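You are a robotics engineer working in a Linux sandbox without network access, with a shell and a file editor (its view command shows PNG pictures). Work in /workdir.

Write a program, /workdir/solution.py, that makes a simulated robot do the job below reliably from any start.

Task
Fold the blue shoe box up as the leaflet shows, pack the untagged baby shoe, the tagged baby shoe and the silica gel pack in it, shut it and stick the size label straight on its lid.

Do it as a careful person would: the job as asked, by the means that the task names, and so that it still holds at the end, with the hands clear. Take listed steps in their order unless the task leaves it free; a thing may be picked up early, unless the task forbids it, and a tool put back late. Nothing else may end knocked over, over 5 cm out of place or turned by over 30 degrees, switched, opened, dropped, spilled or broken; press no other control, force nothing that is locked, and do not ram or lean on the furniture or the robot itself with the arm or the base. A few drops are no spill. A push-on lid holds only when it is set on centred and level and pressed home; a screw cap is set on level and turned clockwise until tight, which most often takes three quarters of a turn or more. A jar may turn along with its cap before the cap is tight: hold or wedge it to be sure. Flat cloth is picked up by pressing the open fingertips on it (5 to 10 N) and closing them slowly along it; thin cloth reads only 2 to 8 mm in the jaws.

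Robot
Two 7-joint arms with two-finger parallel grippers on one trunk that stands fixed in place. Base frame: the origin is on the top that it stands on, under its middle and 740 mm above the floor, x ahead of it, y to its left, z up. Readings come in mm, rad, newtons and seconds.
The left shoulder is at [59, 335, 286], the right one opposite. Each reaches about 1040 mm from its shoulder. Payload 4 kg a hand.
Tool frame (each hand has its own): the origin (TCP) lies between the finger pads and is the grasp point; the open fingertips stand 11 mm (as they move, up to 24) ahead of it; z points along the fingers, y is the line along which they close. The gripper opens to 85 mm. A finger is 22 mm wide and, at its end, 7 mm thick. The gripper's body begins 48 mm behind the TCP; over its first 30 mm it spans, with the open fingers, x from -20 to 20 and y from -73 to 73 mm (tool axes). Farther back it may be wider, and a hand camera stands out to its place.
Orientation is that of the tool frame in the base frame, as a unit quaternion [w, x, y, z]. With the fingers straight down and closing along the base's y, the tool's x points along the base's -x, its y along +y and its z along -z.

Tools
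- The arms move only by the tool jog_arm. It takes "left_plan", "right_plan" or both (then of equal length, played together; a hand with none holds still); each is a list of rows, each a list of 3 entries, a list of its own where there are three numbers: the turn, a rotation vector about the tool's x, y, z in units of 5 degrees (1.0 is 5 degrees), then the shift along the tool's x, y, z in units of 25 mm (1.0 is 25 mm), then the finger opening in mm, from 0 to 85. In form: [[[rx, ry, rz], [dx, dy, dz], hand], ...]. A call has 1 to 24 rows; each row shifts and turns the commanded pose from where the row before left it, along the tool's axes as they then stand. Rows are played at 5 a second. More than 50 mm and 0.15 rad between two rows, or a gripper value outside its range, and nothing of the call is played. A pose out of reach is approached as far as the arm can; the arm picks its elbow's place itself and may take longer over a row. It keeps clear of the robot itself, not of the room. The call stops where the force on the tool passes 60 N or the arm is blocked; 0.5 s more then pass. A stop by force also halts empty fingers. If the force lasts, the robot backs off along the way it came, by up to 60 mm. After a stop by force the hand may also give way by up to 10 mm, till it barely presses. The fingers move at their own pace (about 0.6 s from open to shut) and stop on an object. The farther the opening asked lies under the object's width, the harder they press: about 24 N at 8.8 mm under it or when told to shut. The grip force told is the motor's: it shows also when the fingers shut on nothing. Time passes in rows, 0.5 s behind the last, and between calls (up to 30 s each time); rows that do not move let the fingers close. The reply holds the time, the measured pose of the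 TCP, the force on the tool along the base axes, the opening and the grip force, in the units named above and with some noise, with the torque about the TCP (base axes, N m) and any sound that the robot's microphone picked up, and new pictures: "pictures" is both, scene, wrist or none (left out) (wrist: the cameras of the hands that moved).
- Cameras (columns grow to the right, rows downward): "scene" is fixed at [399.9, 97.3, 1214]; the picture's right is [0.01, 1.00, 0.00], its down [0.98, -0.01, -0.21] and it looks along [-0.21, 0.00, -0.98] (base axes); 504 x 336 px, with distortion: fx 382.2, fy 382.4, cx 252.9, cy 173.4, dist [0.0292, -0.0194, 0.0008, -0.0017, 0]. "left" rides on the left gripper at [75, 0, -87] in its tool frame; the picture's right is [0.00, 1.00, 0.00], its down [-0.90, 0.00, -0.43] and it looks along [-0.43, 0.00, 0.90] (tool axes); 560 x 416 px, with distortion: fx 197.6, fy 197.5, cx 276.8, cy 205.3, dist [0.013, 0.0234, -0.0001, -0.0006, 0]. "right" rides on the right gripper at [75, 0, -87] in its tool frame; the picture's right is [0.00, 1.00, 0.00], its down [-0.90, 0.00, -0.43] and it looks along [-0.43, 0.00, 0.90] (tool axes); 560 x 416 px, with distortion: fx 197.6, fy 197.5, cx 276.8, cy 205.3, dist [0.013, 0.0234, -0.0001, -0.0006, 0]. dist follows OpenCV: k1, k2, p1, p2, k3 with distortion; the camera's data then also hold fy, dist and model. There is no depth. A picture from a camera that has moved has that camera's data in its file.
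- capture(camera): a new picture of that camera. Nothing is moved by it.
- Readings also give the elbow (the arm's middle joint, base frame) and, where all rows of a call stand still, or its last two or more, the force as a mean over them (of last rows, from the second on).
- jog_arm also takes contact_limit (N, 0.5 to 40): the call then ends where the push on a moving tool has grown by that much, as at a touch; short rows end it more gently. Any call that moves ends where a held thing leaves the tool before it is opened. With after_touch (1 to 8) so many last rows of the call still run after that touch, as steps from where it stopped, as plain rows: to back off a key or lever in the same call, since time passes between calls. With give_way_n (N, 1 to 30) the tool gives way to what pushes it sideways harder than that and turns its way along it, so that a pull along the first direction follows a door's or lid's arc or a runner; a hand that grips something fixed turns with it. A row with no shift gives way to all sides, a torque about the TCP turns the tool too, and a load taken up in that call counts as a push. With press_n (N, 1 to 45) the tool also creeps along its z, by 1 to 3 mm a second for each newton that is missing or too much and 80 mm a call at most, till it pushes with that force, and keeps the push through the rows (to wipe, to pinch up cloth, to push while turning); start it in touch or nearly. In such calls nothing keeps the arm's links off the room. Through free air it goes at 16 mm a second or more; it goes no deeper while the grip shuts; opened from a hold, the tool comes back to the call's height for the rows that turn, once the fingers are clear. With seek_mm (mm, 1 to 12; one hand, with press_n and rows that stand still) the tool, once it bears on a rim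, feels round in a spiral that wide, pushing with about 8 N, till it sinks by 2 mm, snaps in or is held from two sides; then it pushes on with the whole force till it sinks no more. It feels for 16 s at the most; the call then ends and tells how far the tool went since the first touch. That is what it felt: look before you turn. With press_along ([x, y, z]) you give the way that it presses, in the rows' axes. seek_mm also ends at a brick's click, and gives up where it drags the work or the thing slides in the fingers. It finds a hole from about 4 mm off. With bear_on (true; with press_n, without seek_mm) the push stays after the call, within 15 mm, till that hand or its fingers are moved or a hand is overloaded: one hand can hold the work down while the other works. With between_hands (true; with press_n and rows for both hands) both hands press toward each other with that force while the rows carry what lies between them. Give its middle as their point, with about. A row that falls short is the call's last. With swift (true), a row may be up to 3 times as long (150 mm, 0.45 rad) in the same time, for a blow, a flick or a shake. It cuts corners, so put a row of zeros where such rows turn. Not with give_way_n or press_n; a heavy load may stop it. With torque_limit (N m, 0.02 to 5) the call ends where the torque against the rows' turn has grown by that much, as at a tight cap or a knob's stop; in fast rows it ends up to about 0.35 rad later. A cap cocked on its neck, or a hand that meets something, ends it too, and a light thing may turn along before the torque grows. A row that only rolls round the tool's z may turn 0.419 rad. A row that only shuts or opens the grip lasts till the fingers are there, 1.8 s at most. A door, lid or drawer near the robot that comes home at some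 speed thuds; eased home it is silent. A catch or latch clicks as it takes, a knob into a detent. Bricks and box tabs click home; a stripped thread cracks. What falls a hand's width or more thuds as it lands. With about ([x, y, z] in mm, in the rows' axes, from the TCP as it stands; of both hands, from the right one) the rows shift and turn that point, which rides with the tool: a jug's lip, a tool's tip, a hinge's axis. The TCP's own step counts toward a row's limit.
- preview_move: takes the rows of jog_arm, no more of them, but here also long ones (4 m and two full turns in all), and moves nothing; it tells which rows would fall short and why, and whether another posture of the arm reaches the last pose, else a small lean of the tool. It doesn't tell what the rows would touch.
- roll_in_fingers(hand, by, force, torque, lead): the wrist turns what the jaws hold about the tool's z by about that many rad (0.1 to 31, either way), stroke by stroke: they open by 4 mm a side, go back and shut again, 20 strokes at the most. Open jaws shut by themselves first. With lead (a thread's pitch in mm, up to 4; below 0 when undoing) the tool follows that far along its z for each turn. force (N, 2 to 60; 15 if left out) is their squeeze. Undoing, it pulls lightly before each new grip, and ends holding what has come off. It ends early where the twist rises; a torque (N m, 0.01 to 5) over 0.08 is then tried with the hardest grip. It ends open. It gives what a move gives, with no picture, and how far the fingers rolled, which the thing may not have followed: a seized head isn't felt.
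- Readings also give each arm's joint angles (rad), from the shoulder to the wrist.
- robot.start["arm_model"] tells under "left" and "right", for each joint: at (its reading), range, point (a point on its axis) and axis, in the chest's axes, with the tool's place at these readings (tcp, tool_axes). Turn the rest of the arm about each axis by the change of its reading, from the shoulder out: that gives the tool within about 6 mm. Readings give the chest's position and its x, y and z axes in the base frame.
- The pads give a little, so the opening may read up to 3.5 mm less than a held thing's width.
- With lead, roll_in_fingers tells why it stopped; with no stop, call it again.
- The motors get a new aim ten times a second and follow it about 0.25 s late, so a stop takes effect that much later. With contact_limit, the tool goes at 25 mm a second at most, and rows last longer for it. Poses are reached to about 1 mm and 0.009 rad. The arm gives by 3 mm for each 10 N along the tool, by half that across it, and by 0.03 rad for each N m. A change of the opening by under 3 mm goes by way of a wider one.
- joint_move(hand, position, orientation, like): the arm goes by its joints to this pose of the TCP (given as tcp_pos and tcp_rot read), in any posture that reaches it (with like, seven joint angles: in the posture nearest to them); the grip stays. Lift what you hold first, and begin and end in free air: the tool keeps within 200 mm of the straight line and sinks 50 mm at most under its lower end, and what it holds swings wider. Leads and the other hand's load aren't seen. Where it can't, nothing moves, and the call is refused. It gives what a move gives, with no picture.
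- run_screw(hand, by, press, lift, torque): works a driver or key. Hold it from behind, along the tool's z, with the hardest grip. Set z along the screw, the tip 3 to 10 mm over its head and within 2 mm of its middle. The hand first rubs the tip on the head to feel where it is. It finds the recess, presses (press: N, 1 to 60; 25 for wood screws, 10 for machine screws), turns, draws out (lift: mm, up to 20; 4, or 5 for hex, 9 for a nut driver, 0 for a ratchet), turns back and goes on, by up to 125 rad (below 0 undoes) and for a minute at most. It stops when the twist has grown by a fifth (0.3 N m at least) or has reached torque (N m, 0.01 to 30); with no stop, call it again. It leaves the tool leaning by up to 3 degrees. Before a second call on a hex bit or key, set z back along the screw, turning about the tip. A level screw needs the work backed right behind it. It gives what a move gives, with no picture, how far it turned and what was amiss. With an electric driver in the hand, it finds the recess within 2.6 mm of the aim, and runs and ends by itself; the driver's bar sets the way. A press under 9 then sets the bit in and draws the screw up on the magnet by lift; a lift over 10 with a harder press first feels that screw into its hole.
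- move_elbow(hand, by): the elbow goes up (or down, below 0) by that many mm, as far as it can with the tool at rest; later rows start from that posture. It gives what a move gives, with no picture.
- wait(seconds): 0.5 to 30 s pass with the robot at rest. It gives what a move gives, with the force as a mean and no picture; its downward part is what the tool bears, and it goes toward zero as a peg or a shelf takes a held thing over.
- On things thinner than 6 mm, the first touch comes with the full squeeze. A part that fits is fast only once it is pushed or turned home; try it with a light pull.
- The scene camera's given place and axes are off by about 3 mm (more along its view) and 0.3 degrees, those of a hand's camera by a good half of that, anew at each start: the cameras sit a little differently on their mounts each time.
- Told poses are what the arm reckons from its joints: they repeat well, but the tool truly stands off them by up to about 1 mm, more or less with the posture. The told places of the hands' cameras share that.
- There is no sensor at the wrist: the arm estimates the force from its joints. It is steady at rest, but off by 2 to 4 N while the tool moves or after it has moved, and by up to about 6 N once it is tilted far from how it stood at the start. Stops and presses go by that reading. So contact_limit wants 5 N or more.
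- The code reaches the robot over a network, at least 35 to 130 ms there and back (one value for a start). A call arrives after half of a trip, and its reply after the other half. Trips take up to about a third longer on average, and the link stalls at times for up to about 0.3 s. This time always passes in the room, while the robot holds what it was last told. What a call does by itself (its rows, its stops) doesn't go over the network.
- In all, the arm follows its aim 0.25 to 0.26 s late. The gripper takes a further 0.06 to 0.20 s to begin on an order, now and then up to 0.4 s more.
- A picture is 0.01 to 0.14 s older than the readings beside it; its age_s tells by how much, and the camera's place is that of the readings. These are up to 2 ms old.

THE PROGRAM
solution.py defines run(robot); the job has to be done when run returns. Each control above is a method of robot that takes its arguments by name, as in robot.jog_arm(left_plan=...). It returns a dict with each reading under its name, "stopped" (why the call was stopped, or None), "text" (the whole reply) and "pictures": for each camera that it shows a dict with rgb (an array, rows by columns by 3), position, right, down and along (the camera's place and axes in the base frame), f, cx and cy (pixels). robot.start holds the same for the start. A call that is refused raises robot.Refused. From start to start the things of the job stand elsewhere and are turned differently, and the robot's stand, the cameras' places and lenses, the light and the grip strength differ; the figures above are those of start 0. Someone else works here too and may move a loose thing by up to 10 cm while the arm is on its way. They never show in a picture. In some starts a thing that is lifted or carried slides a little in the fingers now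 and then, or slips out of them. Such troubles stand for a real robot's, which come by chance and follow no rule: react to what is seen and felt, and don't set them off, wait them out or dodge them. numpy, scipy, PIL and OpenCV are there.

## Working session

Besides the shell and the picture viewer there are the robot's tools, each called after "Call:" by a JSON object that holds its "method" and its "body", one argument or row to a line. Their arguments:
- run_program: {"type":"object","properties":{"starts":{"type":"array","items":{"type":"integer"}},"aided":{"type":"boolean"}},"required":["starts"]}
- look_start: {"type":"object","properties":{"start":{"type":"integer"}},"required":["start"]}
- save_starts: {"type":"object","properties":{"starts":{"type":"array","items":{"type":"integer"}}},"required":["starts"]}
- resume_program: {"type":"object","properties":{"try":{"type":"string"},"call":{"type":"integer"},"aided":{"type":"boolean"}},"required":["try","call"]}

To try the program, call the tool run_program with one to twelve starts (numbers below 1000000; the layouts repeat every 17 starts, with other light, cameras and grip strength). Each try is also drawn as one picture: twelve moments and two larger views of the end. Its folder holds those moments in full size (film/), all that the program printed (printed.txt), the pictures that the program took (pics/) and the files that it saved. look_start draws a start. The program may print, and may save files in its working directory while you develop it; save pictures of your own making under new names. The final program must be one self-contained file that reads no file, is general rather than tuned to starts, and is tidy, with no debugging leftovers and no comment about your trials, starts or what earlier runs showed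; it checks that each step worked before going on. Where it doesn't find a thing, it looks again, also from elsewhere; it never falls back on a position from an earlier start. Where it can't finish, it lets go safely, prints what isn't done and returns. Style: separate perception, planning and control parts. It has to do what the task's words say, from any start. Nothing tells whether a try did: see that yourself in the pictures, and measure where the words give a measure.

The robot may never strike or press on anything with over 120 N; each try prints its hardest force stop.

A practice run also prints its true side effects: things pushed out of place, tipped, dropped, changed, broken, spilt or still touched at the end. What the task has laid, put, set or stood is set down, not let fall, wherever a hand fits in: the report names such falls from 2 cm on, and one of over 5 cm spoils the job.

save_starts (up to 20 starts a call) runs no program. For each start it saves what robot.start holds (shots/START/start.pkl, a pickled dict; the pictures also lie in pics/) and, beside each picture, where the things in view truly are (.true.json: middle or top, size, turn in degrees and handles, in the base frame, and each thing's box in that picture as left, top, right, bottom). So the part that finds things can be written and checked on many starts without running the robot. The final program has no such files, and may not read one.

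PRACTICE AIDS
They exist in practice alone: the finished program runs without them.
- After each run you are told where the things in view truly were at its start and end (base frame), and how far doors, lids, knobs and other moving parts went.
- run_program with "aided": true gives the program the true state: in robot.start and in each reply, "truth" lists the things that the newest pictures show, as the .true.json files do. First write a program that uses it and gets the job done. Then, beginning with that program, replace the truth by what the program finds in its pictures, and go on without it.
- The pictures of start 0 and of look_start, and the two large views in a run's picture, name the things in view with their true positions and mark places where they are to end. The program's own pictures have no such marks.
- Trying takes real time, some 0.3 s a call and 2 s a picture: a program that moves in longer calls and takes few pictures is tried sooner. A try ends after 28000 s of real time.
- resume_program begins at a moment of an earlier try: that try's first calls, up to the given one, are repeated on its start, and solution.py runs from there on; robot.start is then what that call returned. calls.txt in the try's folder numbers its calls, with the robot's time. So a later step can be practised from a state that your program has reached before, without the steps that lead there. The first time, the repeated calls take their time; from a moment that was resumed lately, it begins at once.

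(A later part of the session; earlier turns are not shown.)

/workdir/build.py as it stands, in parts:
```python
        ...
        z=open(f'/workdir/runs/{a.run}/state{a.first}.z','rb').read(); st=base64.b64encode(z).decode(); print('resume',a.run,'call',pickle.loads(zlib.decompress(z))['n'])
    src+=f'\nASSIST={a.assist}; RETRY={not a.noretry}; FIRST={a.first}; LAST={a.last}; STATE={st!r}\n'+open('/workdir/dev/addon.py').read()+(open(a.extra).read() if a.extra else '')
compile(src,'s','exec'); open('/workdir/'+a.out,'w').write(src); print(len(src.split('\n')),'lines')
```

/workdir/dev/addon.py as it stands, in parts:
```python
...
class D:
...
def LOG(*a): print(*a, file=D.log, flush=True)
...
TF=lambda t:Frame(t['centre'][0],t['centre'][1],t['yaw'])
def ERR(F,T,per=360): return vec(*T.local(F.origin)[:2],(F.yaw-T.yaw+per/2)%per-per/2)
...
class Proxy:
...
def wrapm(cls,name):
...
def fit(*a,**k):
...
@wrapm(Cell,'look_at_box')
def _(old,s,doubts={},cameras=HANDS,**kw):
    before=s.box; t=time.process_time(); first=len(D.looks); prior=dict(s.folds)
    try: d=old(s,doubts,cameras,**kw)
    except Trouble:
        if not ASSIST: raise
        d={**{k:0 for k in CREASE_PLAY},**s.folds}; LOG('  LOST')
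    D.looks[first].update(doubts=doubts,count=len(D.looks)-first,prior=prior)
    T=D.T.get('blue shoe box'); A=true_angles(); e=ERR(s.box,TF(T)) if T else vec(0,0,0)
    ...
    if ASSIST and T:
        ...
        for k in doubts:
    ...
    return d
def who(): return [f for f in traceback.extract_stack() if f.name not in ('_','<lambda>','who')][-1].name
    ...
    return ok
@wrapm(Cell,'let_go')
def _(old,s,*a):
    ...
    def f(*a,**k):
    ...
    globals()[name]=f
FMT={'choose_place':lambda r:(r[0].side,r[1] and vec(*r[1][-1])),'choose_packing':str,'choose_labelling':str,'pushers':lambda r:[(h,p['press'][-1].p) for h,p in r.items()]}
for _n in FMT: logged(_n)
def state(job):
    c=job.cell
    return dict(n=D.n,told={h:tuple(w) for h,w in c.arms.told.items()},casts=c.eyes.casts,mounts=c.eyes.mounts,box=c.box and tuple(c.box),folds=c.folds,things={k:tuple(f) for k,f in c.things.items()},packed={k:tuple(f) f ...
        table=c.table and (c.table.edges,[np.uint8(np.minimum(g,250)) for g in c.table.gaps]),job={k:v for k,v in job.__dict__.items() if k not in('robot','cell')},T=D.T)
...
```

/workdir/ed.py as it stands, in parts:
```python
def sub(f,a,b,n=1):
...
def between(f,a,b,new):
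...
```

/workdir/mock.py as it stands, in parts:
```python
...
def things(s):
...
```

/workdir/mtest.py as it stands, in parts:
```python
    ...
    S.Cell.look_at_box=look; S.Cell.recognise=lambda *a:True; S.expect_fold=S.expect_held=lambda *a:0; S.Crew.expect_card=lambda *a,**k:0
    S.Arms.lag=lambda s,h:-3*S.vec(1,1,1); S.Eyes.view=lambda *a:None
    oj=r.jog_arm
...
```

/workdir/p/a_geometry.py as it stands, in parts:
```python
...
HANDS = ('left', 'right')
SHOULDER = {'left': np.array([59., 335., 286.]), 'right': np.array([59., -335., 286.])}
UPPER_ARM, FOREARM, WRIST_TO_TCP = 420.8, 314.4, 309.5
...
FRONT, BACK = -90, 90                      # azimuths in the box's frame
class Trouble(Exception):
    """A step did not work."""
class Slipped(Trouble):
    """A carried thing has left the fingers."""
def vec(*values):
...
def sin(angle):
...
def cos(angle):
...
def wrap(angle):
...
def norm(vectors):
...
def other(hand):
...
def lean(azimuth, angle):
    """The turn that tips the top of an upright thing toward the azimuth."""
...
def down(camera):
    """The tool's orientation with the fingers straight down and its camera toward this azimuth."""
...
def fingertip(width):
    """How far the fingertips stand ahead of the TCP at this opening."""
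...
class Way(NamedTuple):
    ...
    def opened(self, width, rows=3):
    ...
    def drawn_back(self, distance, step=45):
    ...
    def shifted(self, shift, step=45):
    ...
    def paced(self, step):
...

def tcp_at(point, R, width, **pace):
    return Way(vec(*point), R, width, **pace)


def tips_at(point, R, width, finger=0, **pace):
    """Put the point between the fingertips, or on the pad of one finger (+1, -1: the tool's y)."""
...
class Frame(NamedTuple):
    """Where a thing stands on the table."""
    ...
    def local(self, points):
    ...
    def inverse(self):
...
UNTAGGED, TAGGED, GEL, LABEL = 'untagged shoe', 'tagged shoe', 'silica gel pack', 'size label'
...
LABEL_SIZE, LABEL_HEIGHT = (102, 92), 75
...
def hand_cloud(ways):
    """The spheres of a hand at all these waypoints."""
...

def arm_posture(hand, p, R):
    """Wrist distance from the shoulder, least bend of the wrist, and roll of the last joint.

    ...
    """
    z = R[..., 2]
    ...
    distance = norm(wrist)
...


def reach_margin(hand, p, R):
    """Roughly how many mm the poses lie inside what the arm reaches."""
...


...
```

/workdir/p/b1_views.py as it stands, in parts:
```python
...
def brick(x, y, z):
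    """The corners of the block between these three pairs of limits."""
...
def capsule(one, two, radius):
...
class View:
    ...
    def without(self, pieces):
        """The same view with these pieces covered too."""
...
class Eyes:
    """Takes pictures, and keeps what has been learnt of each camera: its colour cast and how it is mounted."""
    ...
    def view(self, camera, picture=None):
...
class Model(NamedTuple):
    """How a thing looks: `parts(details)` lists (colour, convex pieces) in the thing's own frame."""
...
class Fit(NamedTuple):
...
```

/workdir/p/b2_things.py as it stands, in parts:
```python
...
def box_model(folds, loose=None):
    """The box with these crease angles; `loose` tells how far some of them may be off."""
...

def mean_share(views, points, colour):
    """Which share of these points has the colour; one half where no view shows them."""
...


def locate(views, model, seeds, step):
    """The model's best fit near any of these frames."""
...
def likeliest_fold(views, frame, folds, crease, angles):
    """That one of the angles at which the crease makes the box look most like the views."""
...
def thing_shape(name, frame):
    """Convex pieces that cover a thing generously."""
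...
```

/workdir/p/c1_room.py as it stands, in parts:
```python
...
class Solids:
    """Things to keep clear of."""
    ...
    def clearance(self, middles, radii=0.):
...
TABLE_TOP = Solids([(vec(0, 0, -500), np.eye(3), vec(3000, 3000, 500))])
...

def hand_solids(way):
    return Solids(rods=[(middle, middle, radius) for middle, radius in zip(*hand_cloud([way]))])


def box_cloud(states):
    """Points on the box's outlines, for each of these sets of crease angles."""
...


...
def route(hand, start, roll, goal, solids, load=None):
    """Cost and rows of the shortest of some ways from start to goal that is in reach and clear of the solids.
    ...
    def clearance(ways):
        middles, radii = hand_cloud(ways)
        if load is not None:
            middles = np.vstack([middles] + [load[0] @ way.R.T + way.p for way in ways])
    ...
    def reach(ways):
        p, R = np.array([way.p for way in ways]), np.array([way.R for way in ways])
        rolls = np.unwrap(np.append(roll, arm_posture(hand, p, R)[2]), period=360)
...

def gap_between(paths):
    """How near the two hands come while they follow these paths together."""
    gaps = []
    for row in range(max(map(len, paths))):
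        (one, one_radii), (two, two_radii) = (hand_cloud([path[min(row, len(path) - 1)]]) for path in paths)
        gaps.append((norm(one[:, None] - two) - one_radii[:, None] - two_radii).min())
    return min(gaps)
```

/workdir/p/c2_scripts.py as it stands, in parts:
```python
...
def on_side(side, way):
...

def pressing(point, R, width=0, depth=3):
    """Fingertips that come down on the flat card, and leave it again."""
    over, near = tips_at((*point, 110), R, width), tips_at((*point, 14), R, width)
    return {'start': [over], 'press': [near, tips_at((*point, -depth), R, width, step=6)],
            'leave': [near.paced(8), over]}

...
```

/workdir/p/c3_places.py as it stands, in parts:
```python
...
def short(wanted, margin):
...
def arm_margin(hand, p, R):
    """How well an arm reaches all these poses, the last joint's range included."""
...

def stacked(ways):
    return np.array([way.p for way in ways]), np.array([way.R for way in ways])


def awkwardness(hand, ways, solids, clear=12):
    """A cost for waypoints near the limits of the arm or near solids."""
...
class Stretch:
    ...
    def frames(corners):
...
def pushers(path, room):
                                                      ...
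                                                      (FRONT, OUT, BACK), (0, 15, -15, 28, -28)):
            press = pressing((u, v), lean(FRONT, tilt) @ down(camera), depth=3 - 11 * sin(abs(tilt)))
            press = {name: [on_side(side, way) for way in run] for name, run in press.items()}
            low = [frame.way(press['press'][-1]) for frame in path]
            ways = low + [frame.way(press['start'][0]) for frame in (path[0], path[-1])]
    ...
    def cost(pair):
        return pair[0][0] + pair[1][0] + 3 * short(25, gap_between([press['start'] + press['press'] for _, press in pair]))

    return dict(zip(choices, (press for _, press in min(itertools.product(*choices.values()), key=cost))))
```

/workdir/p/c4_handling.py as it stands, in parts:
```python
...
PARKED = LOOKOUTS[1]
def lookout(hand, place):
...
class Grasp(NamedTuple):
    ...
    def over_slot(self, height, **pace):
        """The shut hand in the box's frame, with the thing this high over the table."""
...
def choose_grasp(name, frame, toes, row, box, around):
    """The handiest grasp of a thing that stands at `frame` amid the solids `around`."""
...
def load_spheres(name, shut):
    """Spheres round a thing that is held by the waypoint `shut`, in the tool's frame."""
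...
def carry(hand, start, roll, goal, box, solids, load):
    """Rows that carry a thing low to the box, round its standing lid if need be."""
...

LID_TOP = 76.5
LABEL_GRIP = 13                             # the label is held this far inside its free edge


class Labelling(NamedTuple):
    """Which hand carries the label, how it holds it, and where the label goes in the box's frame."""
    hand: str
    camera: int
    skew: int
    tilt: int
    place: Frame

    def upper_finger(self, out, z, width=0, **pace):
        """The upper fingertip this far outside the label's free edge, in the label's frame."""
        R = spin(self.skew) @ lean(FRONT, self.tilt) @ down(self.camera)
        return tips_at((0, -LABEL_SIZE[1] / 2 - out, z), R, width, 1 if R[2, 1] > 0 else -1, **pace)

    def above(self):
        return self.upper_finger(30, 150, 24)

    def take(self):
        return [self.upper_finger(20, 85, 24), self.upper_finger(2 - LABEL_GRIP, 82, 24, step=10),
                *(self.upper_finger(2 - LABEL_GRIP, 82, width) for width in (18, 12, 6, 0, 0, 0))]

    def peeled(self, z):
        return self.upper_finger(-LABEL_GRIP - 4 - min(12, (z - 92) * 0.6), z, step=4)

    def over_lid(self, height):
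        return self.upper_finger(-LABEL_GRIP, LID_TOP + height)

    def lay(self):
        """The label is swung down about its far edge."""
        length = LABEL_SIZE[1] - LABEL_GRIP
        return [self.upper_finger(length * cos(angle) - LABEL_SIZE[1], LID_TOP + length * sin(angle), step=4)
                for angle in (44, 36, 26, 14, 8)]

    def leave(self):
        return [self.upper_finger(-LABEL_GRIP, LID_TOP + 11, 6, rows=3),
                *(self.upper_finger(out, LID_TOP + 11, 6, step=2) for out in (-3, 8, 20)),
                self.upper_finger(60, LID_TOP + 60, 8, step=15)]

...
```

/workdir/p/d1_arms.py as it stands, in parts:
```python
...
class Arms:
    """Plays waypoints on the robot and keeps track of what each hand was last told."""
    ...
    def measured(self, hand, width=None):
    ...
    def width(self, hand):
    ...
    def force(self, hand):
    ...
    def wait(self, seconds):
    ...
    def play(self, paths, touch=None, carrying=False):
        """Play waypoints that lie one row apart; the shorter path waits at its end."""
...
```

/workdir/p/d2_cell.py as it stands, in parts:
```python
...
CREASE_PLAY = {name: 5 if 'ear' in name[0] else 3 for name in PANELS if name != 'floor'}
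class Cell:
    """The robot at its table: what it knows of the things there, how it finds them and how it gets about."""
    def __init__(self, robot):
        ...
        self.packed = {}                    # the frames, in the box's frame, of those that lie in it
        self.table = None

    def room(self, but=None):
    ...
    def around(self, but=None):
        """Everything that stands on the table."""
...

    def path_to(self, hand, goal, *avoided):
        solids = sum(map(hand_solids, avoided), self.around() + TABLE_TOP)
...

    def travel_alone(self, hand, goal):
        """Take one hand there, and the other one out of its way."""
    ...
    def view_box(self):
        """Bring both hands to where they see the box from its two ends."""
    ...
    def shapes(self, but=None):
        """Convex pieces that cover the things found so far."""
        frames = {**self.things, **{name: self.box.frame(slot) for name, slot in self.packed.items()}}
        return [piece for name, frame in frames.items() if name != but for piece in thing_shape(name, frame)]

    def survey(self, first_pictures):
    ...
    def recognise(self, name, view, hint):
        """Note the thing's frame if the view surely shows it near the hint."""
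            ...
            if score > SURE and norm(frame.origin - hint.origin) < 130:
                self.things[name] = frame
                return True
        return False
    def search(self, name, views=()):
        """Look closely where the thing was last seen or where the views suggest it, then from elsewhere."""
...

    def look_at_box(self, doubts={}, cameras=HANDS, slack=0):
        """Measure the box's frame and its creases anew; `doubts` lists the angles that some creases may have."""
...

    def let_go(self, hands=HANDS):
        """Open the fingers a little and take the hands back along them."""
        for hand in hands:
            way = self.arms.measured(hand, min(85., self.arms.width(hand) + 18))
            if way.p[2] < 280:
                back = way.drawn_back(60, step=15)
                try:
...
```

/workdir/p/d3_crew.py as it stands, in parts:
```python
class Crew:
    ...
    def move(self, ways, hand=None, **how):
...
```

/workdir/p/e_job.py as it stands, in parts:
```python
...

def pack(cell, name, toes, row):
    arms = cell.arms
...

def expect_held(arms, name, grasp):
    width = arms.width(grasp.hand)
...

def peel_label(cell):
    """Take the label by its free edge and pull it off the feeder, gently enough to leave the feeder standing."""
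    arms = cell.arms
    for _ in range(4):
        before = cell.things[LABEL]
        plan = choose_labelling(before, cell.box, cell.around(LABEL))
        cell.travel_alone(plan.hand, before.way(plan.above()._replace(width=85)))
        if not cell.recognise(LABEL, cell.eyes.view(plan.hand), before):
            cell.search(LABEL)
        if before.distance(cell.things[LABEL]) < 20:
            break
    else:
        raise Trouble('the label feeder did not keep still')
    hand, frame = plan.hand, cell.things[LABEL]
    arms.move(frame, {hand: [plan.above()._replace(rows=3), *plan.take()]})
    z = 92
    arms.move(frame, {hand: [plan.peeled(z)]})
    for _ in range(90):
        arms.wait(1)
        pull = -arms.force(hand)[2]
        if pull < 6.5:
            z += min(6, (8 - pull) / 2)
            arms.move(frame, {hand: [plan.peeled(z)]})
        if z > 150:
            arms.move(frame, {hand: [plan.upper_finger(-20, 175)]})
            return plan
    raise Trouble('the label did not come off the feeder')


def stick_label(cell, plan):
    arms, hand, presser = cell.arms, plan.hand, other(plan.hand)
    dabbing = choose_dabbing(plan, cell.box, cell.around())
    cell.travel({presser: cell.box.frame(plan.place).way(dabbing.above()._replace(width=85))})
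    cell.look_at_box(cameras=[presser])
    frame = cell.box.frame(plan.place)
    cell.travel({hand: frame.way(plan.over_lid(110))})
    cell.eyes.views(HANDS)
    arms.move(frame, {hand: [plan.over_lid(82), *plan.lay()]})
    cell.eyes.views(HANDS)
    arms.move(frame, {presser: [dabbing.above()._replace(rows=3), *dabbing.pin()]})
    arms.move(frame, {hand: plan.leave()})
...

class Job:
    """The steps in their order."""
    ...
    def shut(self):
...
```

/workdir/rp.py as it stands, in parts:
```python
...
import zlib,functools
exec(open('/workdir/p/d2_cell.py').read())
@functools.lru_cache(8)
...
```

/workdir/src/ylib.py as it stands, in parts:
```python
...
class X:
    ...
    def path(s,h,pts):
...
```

View /workdir/v/a.png

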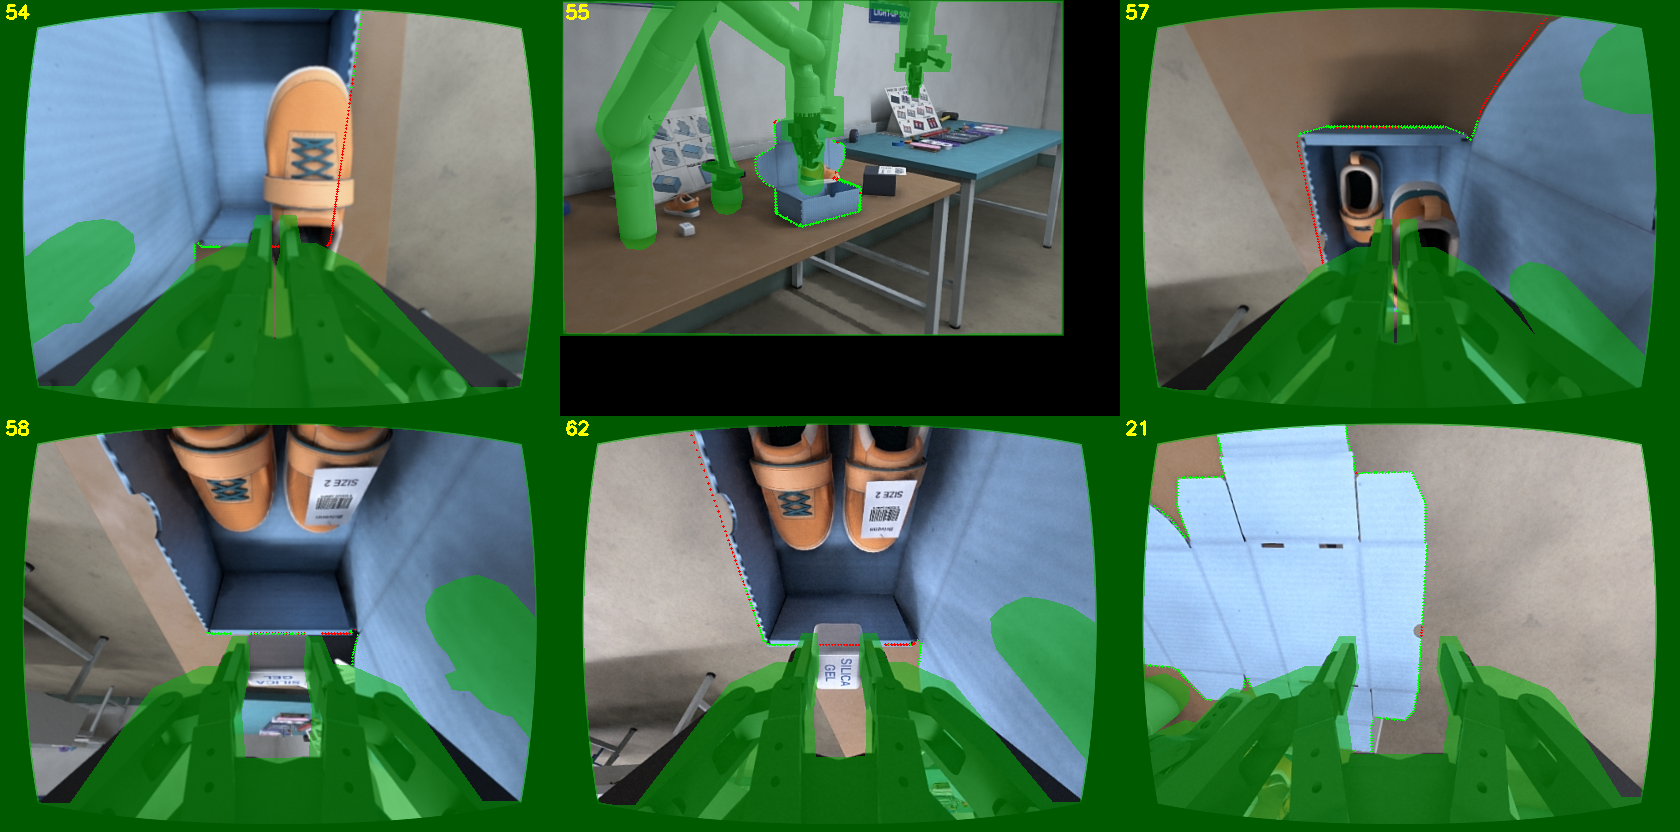

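```bash
cd /workdir; python3 - <<'E'
from ed import *
between('p/a_geometry.py','def arm_posture','def reach_margin','''def wrist_and_forearm(hand, p, R):
    """The wrist as seen from the shoulder, and the way the forearm points with the elbow up. Works on stacks of poses."""
    wrist = p - WRIST_TO_TCP * R[..., 2] - SHOULDER[hand]
    distance = norm(wrist)[..., None]
    along = wrist / distance
    cone = np.arccos(np.clip((FOREARM ** 2 + distance ** 2 - UPPER_ARM ** 2) / (2 * FOREARM * distance), -1, 1))
    up = vec(0, 0, 1) - along * along[..., 2:]
    return wrist, along * np.cos(cone) - up / norm(up)[..., None] * np.sin(cone)


def arm_cloud(hand, ways):
    """The spheres of a hand and its forearm at all these waypoints."""
    (middles, radii), (wrist, forearm) = hand_cloud(ways), wrist_and_forearm(hand, *stacked(ways))
    more = np.vstack([SHOULDER[hand] + wrist - forearm * back for back in (75, 150, 225, 300)])
    return np.vstack([middles, more]), np.append(radii, np.full(len(more), 48))


def arm_posture(hand, p, R):
    """Wrist distance from the shoulder, least bend of the wrist, and roll of the last joint.

    The roll is 0 where the camera faces the way the forearm points.
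    """
    wrist, forearm = wrist_and_forearm(hand, p, R)
    distance = norm(wrist)
    to_hand, to_forearm = (np.arccos(np.clip((wrist * axis).sum(-1) / distance, -1, 1)) for axis in (R[..., 2], forearm))
    roll = np.arctan2((forearm * R[..., 1]).sum(-1), (forearm * R[..., 0]).sum(-1))
    return distance, np.degrees(to_hand - to_forearm), np.degrees(roll)


''')
between('p/c3_places.py','def stacked','def awkwardness','')
sub('p/a_geometry.py','def tcp_at(','''def stacked(ways):
    return np.array([way.p for way in ways]), np.array([way.R for way in ways])


def tcp_at(''')
between('p/c1_room.py','def hand_solids','def box_cloud','''def arm_solids(hand, way):
    return Solids(rods=[(middle, middle, radius) for middle, radius in zip(*arm_cloud(hand, [way]))])


''')
sub('p/c1_room.py','        middles, radii = hand_cloud(ways)\n','        middles, radii = arm_cloud(hand, ways)\n')
sub('p/c1_room.py','p, R = np.array([way.p for way in ways]), np.array([way.R for way in ways])','p, R = stacked(ways)')
between('p/c1_room.py','def gap_between',None,'''def gap_between(paths):
    """How near the two arms come while the hands follow their paths together."""
    gaps = []
    for row in range(max(map(len, paths.values()))):
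        (one, one_radii), (two, two_radii) = (arm_cloud(hand, [path[min(row, len(path) - 1)]]) for hand, path in paths.items())
        gaps.append((norm(one[:, None] - two) - one_radii[:, None] - two_radii).min())
    return min(gaps)
''')
sub('p/c3_places.py',"""        return pair[0][0] + pair[1][0] + 3 * short(25, gap_between([press['start'] + press['press'] for _, press in pair]))
""","""        gap = gap_between({hand: [path[0].way(press['press'][-1])] for hand, (_, press) in zip(choices, pair)})
        return pair[0][0] + pair[1][0] + 3 * short(25, gap)
""")
sub('p/c2_scripts.py','''def pressing(point, R, width=0, depth=3):
    """Fingertips that come down on the flat card, and leave it again."""
    over, near = tips_at((*point, 110), R, width), tips_at((*point, 14), R, width)
    return {'start': [over], 'press': [near, tips_at((*point, -depth), R, width, step=6)],
''','''def tip_corner(R):
    """How far the lowest corner of the shut fingertips lies under their middle."""
    return 11 * abs(R[2, 0]) + 7 * abs(R[2, 1])


def pressing(point, R, depth=3):
    """Shut fingertips that come down on the flat card, and leave it again."""
    over, near = tips_at((*point, 110), R, 0), tips_at((*point, 14), R, 0)
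    return {'start': [over], 'press': [near, tips_at((*point, -depth), R, 0, step=6)],
''')
sub('p/c3_places.py',"""            press = pressing((u, v), lean(FRONT, tilt) @ down(camera), depth=3 - 11 * sin(abs(tilt)))
            press = {name: [on_side(side, way) for way in run] for name, run in press.items()}
""","""            R = lean(FRONT, tilt) @ down(camera)
            press = {name: [on_side(side, way) for way in run] for name, run in pressing((u, v), R, 3 - tip_corner(R)).items()}
""")
between('p/c4_handling.py','LID_TOP = ',None,'''LID_TOP = 76
LABEL_GRIP = 13                             # the label is held this far inside its free edge
LABEL_OVERHANG = 23                         # this much of it stands out over the feeder
FREE_LENGTH = LABEL_SIZE[1] - LABEL_GRIP


class LabelHold(NamedTuple):
    """A hand that pinches the label's free edge, leaning away from it. Waypoints are in the label's frame."""
    hand: str
    camera: int
    tilt: int

    def lower_finger(self, out, z, width=0, **pace):
        """The lower fingertip this far outside the label's free edge."""
        R = lean(FRONT, self.tilt) @ down(self.camera)
        return tips_at((0, -LABEL_SIZE[1] / 2 - out, z), R, width, -1 if R[2, 1] > 0 else 1, **pace)

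    def above(self):
        return self.lower_finger(45, 135, 32)

    def take(self):
        """The lower finger comes up under the free edge and bends it up until it lies on the pad."""
        slope = 90 - self.tilt

        def under(angle, width, rows=2):
            return self.lower_finger(LABEL_OVERHANG * (cos(angle) - 1) - LABEL_GRIP * cos(slope),
                                     LABEL_HEIGHT + LABEL_OVERHANG * sin(angle) - LABEL_GRIP * sin(slope), width, rows=rows)

        low = under(-14, 32)
        return [low.shifted((0, -32, 0)), low.paced(8), under(0, 32), under(slope / 3, 26), under(slope * 2 / 3, 18),
                under(slope - 5, 10), under(slope - 5, 0, rows=4)]

    def peeled(self, z):
        return self.lower_finger(-LABEL_GRIP - 4 - min(12, (z - 92) * 0.6), z, step=4)

    def over_lid(self, height=82):
        return self.lower_finger(-LABEL_GRIP - 12, LID_TOP + height)

    def lay(self):
        """The label is swung down about its far edge."""
        return [self.lower_finger(FREE_LENGTH * cos(angle) - LABEL_SIZE[1], LID_TOP + FREE_LENGTH * sin(angle), step=4)
                for angle in (*range(100 - self.tilt, 12, -10), 9)]

    def leave(self):
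        return [self.lay()[-1].opened(6), *(self.lower_finger(out, LID_TOP + 9, 6, step=2) for out in (-3, 8, 20)),
                self.lower_finger(60, LID_TOP + 60, 8, step=15)]

    def load(self):
        """Spheres round the held label, in the tool's frame."""
        middles = vec(*itertools.product((-34, 0, 34), (0,), fingertip(0) + vec(5, 35, 65)))
        return middles, np.full(len(middles), 24)


def choose_label_hold(label, box, around):
    """How the label is taken off the feeder, and how it is held over which frame on the lid."""
    choices = []
    for hand, camera in itertools.product(HANDS, (0, 180)):
        def best(holds, ways):
            return min(((effort + awkwardness(hand, [frame.way(way) for way in ways(hold)], around), hold, frame)
                        for effort, hold, frame in holds), key=lambda choice: choice[0])

        taking = best([(45 - tilt, LabelHold(hand, camera, tilt), label) for tilt in (45, 35, 25)],
                      lambda hold: (hold.above(), *hold.take(), hold.peeled(150)))
        laying = best([((55 - tilt) / 2 + turn / 12, LabelHold(hand, camera, tilt), box.frame(Frame(20, 0, turn)))
                       for tilt in (55, 45, 35) for turn in (0, 180)],
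                      lambda hold: (hold.over_lid(), *hold.lay(), hold.leave()[-1]))
        choices.append((taking[0] + laying[0], taking[1], laying[1], box.inverse().frame(laying[2])))
    return min(choices, key=lambda choice: choice[0])[1:]


class Dabbing(NamedTuple):
    """The other hand's shut fingers pin the label's far half down and then press it on all over."""
    R: np.ndarray

    def over(self, x, y, height, **pace):
        return tips_at((x, y, LID_TOP + tip_corner(self.R) + height), self.R, 0, **pace)

    def above(self):
        return self.over(0, 45, 20).drawn_back(150)

    def pin(self):
        return [self.over(0, 25, 17), self.over(0, 25, -4, step=6)]

    def dabs(self):
        spots = [(x, y) for row, y in enumerate((36, 12, -12, -36)) for x in (39, 13, -13, -39)[::(-1) ** row]]
        return [self.over(0, 25, 8, step=6), *(way for spot in spots for way in (
            self.over(*spot, 8), self.over(*spot, -4, step=6), self.over(*spot, -4), self.over(*spot, 8, step=6))), self.above()]


def choose_dabbing(hold, frame, around):
    hand = other(hold.hand)
    solids = sum((arm_solids(hold.hand, frame.way(way)) for way in (hold.over_lid(), *hold.lay()[::2])), around)
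    choices = []
    for camera, (azimuth, tilt) in itertools.product(range(0, 360, 30), [(0, 0), *itertools.product(range(0, 360, 30), (12, 25))]):
        dabbing = Dabbing(lean(azimuth, tilt) @ down(camera))
        ways = [frame.way(way) for way in (dabbing.above(), dabbing.over(0, 25, 40))]
        cost = 3 * short(45, solids.clearance(*arm_cloud(hand, ways))) + short(25, arm_margin(
            hand, *stacked(ways + [frame.way(dabbing.over(x, y, 0)) for x in (-39, 39) for y in (-36, 36)])))
        choices.append((cost + tilt / 3 + abs(wrap(camera - BACK)) / 20, dabbing))
    return min(choices, key=lambda choice: choice[0])[1]
''')
sub('p/b2_things.py','def mean_share','''def held_label_model(fingertips, slope, grip):
    """The label hanging at about this slope from the fingertips, which pinch it `grip` inside its edge."""
    def parts(details):
        flat = Frame(details['x'], details['y'], details['yaw']).place(brick((-51, 51), (-46, 46), (0,))) + (0, 46 - grip, 0)
        return [('white', [fingertips + flat @ lean(BACK, details['slope']).T])]

    return Model(parts, {'x': (0, 8), 'y': (0, 6), 'yaw': (0, 10), 'slope': (slope, 10)})


def mean_share''')
sub('p/d2_cell.py','''        self.table = None
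''','''        self.loads = {}                     # spheres (tool frame) round what a hand carries
        self.table = None
''')
between('p/d2_cell.py','    def path_to','    def travel_alone','''    def path_to(self, hand, goal, mind_other=True):
        told = self.arms.told
        solids = self.around() + TABLE_TOP + (arm_solids(other(hand), told[other(hand)]) if mind_other else Solids())
        return route(hand, told[hand], self.arms.roll(hand), goal, solids, self.loads.get(hand))[1]

    def travel(self, goals):
        """Take the hands through free air to these waypoints, together where they cannot meet."""
        told = self.arms.told
        if len(goals) == 2:
            paths = {hand: self.path_to(hand, goal, mind_other=False) for hand, goal in goals.items()}
            if gap_between(paths) > min(40, *(gap_between({hand: [ways[hand]] for hand in HANDS}) - 2 for ways in (told, goals))):
                self.arms.play(paths)
                return
        for hand in sorted(goals, key=lambda hand: -gap_between({hand: [goals[hand]], other(hand): [told[other(hand)]]})):
            self.arms.play({hand: self.path_to(hand, goals[hand])}, carrying=hand in self.loads)

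''')
sub('p/d2_cell.py','''        return [piece for name, frame in frames.items() if name != but for piece in thing_shape(name, frame)]
''','''        pieces = [piece for name, frame in frames.items() if name != but for piece in thing_shape(name, frame)]
        for hand, (middles, radii) in self.loads.items():
            way = self.arms.measured(hand)
            pieces += [capsule(middle, middle, radius + 8) for middle, radius in zip(middles @ way.R.T + way.p, radii)]
        return pieces
''')
sub('p/d2_cell.py','''                self.things[name] = frame
''','''                turned = name == GEL and abs(wrap(frame.yaw - hint.yaw)) > 90
                self.things[name] = frame.frame(Frame(0, 0, 180 * turned))
''')
between('p/d2_cell.py','    def look_at_box','    def let_go','''    def look_at_box(self, doubts=None, cameras=HANDS, slack=8):
        """Measure the box's frame, thought to be off by `slack` at most, and its creases.

        `doubts` lists the angles that some creases may have. Returns the angles of all creases.
        """
        doubts = doubts or {}
        views = [view.without(self.shapes()) for view in self.eyes.views(cameras)]
        for crease, angles in doubts.items():
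            self.folds[crease] = likeliest_fold(views, self.box, self.folds, crease, angles)
        model = box_model(self.folds, CREASE_PLAY)
        found = locate(views, model, [self.box], slack) if slack > 8 else fit(views, model, self.box, slack=slack)
        if found.quality < 0.55:
            views += [view.without(self.shapes()) for view in self.eyes.views({*HANDS, 'scene'} - set(cameras))]
            seeds = [self.box.frame(Frame(*shift)) for shift in itertools.product((-70, 0, 70), (-70, 0, 70), (-15, 0, 15))]
            found = max(fit(views, model, self.box, slack=slack), locate(views, model, seeds, 24),
                        key=lambda each: each.quality * each.support)
        if found.quality < 0.4:
            raise Trouble('the box was lost from sight')
        self.box = found.frame
        self.folds.update({crease: found.details[crease] for crease in doubts})
        return found.details

''')
sub('p/d2_cell.py','''        for hand in hands:
            way = self.arms.measured(hand, min(85., self.arms.width(hand) + 18))
''','''        for hand in hands:
            self.loads.pop(hand, None)
            way = self.arms.measured(hand, min(85., self.arms.width(hand) + 18))
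''')
between('p/e_job.py','def pack(','def expect_held','''def come_to(cell, name, plan_for):
    """Bring a hand over a thing, as planned for the place where it is then seen to be. Returns the plan."""
    for _ in range(4):
        before = cell.things[name]
        plan = plan_for(before)
        cell.travel_alone(plan.hand, before.way(plan.above()._replace(width=85)))
        if not cell.recognise(name, cell.eyes.view(plan.hand), before):
            cell.search(name)
        if before.distance(cell.things[name]) < 20:
            cell.travel_alone(plan.hand, cell.things[name].way(plan.above()))
            return plan
    raise Trouble(f'the {name} did not keep still')


def pack(cell, name, toes, row):
    arms = cell.arms
    grasp = come_to(cell, name, lambda frame: choose_grasp(name, frame, toes, row, cell.box, cell.around(name)))
    hand = grasp.hand
    arms.move(cell.things[name], {hand: [*grasp.take(), grasp.shut.shifted((0, 0, 30), step=15)]}, carrying=True)
    expect_held(arms, name, grasp)
    cell.loads[hand] = load_spheres(name, grasp.shut)
    solids = cell.around(name) + TABLE_TOP + arm_solids(other(hand), arms.told[other(hand)])
    arms.play({hand: carry(hand, arms.told[hand], arms.roll(hand), cell.box.way(grasp.over_slot(105)), cell.box, solids,
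                           cell.loads[hand])}, carrying=True)
    expect_held(arms, name, grasp)
    cell.look_at_box(cameras=[hand, 'scene'], slack=1)
    arms.move(cell.box, {hand: [grasp.over_slot(88, step=15)]}, carrying=True)
    arms.move(cell.box, {hand: [grasp.over_slot(4, step=12)]}, touch=10, carrying=True)
    level = arms.measured(hand).p[2] - grasp.shut.p[2]
    arms.move(cell.box, {hand: grasp.leave(level)})
    del cell.things[name], cell.loads[hand]
    cell.packed[name] = grasp.slot


''')
between('p/e_job.py','def peel_label','class Job','''def peel_label(cell):
    """Take the label by its free edge and pull it off the feeder, gently enough to leave the feeder standing."""
    arms = cell.arms
    hold = come_to(cell, LABEL, lambda frame: choose_label_hold(frame, cell.box, cell.around(LABEL))[0])
    hand, frame = hold.hand, cell.things[LABEL]
    arms.wait(0.5)
    at_rest, z, hardest = arms.force(hand)[2], 92, 0
    arms.move(frame, {hand: [*hold.take(), hold.peeled(z)]})
    for _ in range(120):
        arms.wait(1)
        pull = at_rest - arms.force(hand)[2]
        hardest = max(hardest, pull)
        if pull < 6.5:
            z += min(6, (8 - pull) / 2)
            arms.move(frame, {hand: [hold.peeled(z)]}, carrying=True)
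        if z > 150 or z > 125 and hardest < 3.5:
            break
    if hardest < 3.5 or z <= 150:
        raise Trouble('the label did not come off the feeder')
    arms.move(frame, {hand: [hold.lower_finger(-20, 185)]}, carrying=True)
    cell.loads[hand] = hold.load()
    return hold


def stick_label(cell, taken):
    arms, hand, presser = cell.arms, taken.hand, other(taken.hand)
    _, hold, place = choose_label_hold(cell.things[LABEL], cell.box, cell.around(LABEL), taken)
    for _ in range(3):
        frame = cell.box.frame(place)
        dabbing = choose_dabbing(hold, frame, cell.around())
        cell.travel({presser: lookout(presser, PARKED)})
        cell.travel({hand: frame.way(hold.over_lid())})
        cell.travel({presser: frame.way(dabbing.above()._replace(width=85))})
        cell.look_at_box(cameras=[presser, 'scene'])
        if frame.distance(cell.box.frame(place)) < 15:
            break
    slip = cell.look_at_label(hand, frame, hold)
    frame = cell.box.frame(place)
    held = frame.frame(slip.inverse())
    arms.move(held, {hand: [hold.over_lid()._replace(rows=2), *hold.lay()]})
    del cell.loads[hand]
    arms.move(frame, {presser: [dabbing.above()._replace(rows=3), *dabbing.pin()]})
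    arms.move(held, {hand: hold.leave()})
    cell.travel({hand: lookout(hand, PARKED)})
    arms.move(frame, {presser: dabbing.dabs()})
    cell.view_box()
    cell.look_at_box()
    found = fit(cell.eyes.views(HANDS), lid_label_model(LID_TOP), cell.box.frame(place), slack=10)
    if found.quality < 0.5 or abs(wrap(found.frame.yaw - frame.yaw)) > 8:
        raise Trouble('the label is not seen to lie straight on the lid')


''')
sub('p/c4_handling.py','''def choose_label_hold(label, box, around):
    """How the label is taken off the feeder, and how it is held over which frame on the lid."""
    choices = []
    for hand, camera in itertools.product(HANDS, (0, 180)):
''','''def choose_label_hold(label, box, around, taken=None):
    """How the label is taken off the feeder (unless it has been), how it is held over the lid, and its place there."""
    choices = []
    for hand, camera in [taken[:2]] if taken else itertools.product(HANDS, (0, 180)):
''')
sub('p/b2_things.py','def held_label_model','''def lid_label_model(level):
    return Model(lambda _: [('white', [brick((-51, 51), (-46, 46), (level,))])])


def held_label_model''')
sub('p/d2_cell.py','    def let_go','''    def look_at_label(self, hand, frame, hold):
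        """How the label has shifted in the fingers, which hold it over this frame."""
        way = self.arms.measured(hand)
        model = held_label_model(frame.local(way.p + way.R[:, 2] * fingertip(0)), 90 - hold.tilt, LABEL_GRIP)
        views = self.eyes.views((other(hand), 'scene'))
        starts = [Model(model.parts, {**model.details, 'yaw': (yaw, 10), 'y': (y, 6)}) for yaw in (0, -14, 14) for y in (0, 7)]
        found = max((fit(views, start, frame, slack=0.01) for start in starts), key=lambda each: each.quality)
        if found.quality < 0.35:
            raise Slipped('the label is not in the fingers')
        return Frame(*(found.details[name] for name in ('x', 'y', 'yaw')))

    def let_go''')
sub('dev/addon.py',"'choose_labelling':str","'choose_label_hold':str")
sub('dev/addon.py',"def _(old,s,doubts={},cameras=HANDS,**kw):","def _(old,s,doubts={},cameras=HANDS,**kw):")
sub('dev/addon.py',"@wrapm(Cell,'let_go')","""@wrapm(Cell,'look_at_label')
def _(old,s,hand,frame,hold):
    try: r=old(s,hand,frame,hold)
    except Slipped: LOG('  HELD LABEL lost'); raise
    T=D.T.get('size label'); LOG('  HELD#%d'%(len(D.looks)-2),vec(*r),'q%.2f n%d'%(D.fit.quality,D.fit.support),D.fit.details['slope'],T and (ERR(TF(T),frame),T['centre'],T['tilt'])); return r
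@wrapm(Cell,'let_go')""")
sub('dev/addon.py',"""    return dict(n=D.n,""","""    return dict(n=D.n,""")
sub('mtest.py',"S.Eyes.view=lambda *a:None","S.Eyes.view=lambda *a:None; S.Cell.look_at_label=lambda *a:S.BASE; S.fit=lambda v,m,f,**k:S.Fit(f,{},1,100); S.Arms.force=lambda s,h:S.vec(0,0,-4.*(S.who()=='force' or 1)*(s.told[h].width==0))")
E
cat > dev/x_label.py <<'E'
LID_TOP=3.
def _steps(self): return [('find',self.find),('place',self.place),('label',self.label)]
Job.steps=_steps
_mv=Arms.move
def _move(s,frame,plans,*a,**k):
    r=_mv(s,frame,plans,*a,**k)
    if who()in('_move',) and [f for f in traceback.extract_stack() if f.name=='stick_label']:
        D.cell.eyes.views(HANDS); T=D.T.get('size label'); LOG('    label#%d'%(len(D.looks)-2),T and (ERR(TF(T),D.cell.box),T['foot_top_z'],T['tilt']))
    return r
Arms.move=_move
E
python3 build.py --assist --noretry; timeout 550 python3 mtest.py 16 9 0 14 8 3 2>&1 | cut -c1-150| tail -50; grep PLAN /tmp/log.txt | tail -3
```

```text
2296 lines
end
16 robot 494s calls 191 cpu 15s
  TIGHT shut_lid  left reach -10 at 4/8 [386. 205. 130.] [622. 113.   4.] roll 4 at 4
end
9 robot 479s calls 186 cpu 13s
  TIGHT shut_lid  right reach -10 at 4/8 [ 386. -205.  130.] [622. 113.  -4.] roll 4 at 4
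end
0 robot 493s calls 189 cpu 12s
  TIGHT shut_lid  left reach -10 at 4/8 [386. 205. 130.] [622. 113.   4.] roll 4 at 4
end
14 robot 575s calls 212 cpu 28s
  TIGHT lift_edge  right reach -27 at 6/7 [ 365. -300.   73.] [228.  -7.  66.] roll 66 at 6
  TIGHT fold_front_wall  right reach -10 at 2/20 [ 389. -326.   34.] [245. -13.  85.] roll 85 at 2
  TIGHT fold_ears  right reach -11 at 4/30 [ 642. -336.   40.] [ 723.  107. -136.] roll 136 at 4
  TIGHT raise_side_wall  right reach 103 at 20/21 [ 579. -422.  170.] [ 609.   78. -132.] roll 174 at 8
  TIGHT latch_side_wall  right reach 115 at 0/39 [ 576. -415.  144.] [ 597.   73. -131.] roll 176 at 18
  TIGHT fold_flap  right reach -19 at 31/32 [181. 130. 271.] [236. -42. -54.] roll 99 at 13
  TIGHT shut_lid travel right reach -3 at 0/12 [181. 130. 300.] [252. -33. -49.] roll 105 at 9
  TIGHT shut_lid  right reach 131 at 22/23 [231. 122. 109.] [386.  11. -12.] roll 173 at 6
end
8 robot 477s calls 186 cpu 15s
  TIGHT lift_edge  right reach 63 at 6/7 [314. -58.  73.] [ 318.    9. -155.] roll 176 at 5
  TIGHT shut_lid  left reach -10 at 4/8 [386. 205. 130.] [622. 113.   4.] roll 4 at 4
end
3 robot 496s calls 190 cpu 13s
  TIGHT shut_lid  right reach -10 at 4/8 [ 386. -205.  130.] [622. 113.  -4.] roll 4 at 4
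  PLAN choose_packing (-1, {'untagged shoe': 1, 'tagged shoe': -1, 'silica gel pack': 0}) 1s
  PLAN choose_label_hold (LabelHold(hand='left', camera=0, tilt=45), LabelHold(hand='left', camera=0, tilt=35), Frame(x=np.float64(20.00000000000003), y=np.float64(0.0), yaw=0.0)) 0s
  PLAN choose_label_hold (LabelHold(hand='left', camera=0, tilt=45), LabelHold(hand='left', camera=0, tilt=35), Frame(x=np.float64(20.00000000000003), y=np.float64(0.0), yaw=0.0)) 0s
```

```bash
cd /workdir && ls && ls p dev && wc -l p/* && cat dev/x_label.py && cat build.py
```

```text
build.py
dev
ed.py
geo.py
lay.py
mk.py
mock.py
mounts.pkl
mtest.py
p
pics
ptest.py
rp.py
runs
shots
show.sh
solution.py
src
start0
t1.py
t2.py
t3.py
tables.pkl
tools.py
top.py
v
dev:
addon.py
x_label.py
x_survey.py

p:
a_geometry.py
b1_views.py
b2_things.py
c1_room.py
c2_scripts.py
c3_places.py
c4_handling.py
d1_arms.py
d2_cell.py
d3_crew.py
e_job.py
   300 p/a_geometry.py
   295 p/b1_views.py
   150 p/b2_things.py
   140 p/c1_room.py
   257 p/c2_scripts.py
   129 p/c3_places.py
   211 p/c4_handling.py
   107 p/d1_arms.py
   169 p/d2_cell.py
    49 p/d3_crew.py
   358 p/e_job.py
  2165 total
LID_TOP=3.
def _steps(self): return [('find',self.find),('place',self.place),('label',self.label)]
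Job.steps=_steps
_mv=Arms.move
def _move(s,frame,plans,*a,**k):
    r=_mv(s,frame,plans,*a,**k)
    if who()in('_move',) and [f for f in traceback.extract_stack() if f.name=='stick_label']:
        D.cell.eyes.views(HANDS); T=D.T.get('size label'); LOG('    label#%d'%(len(D.looks)-2),T and (ERR(TF(T),D.cell.box),T['foot_top_z'],T['tilt']))
    return r
Arms.move=_move
import sys,os,base64,pickle,zlib,argparse
a=argparse.ArgumentParser(); a.add_argument('--final',action='store_true'); a.add_argument('--assist',action='store_true'); a.add_argument('--noretry',action='store_true')
a.add_argument('--run'); a.add_argument('--first',type=int,default=0); a.add_argument('--last',type=int,default=10); a.add_argument('--extra'); a.add_argument('--out',default='solution.py'); a=a.parse_args()
src=''.join(open('/workdir/p/'+f).read().strip('\n')+'\n\n\n' for f in sorted(os.listdir('/workdir/p')) if f.endswith('.py')).rstrip('\n')+'\n'
if not a.final:
    st=None
    if a.run:
        z=open(f'/workdir/runs/{a.run}/state{a.first}.z','rb').read(); st=base64.b64encode(z).decode(); print('resume',a.run,'call',pickle.loads(zlib.decompress(z))['n'])
    src+=f'\nASSIST={a.assist}; RETRY={not a.noretry}; FIRST={a.first}; LAST={a.last}; STATE={st!r}\n'+open('/workdir/dev/addon.py').read()+(open(a.extra).read() if a.extra else '')
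compile(src,'s','exec'); open('/workdir/'+a.out,'w').write(src); print(len(src.split('\n')),'lines')
```

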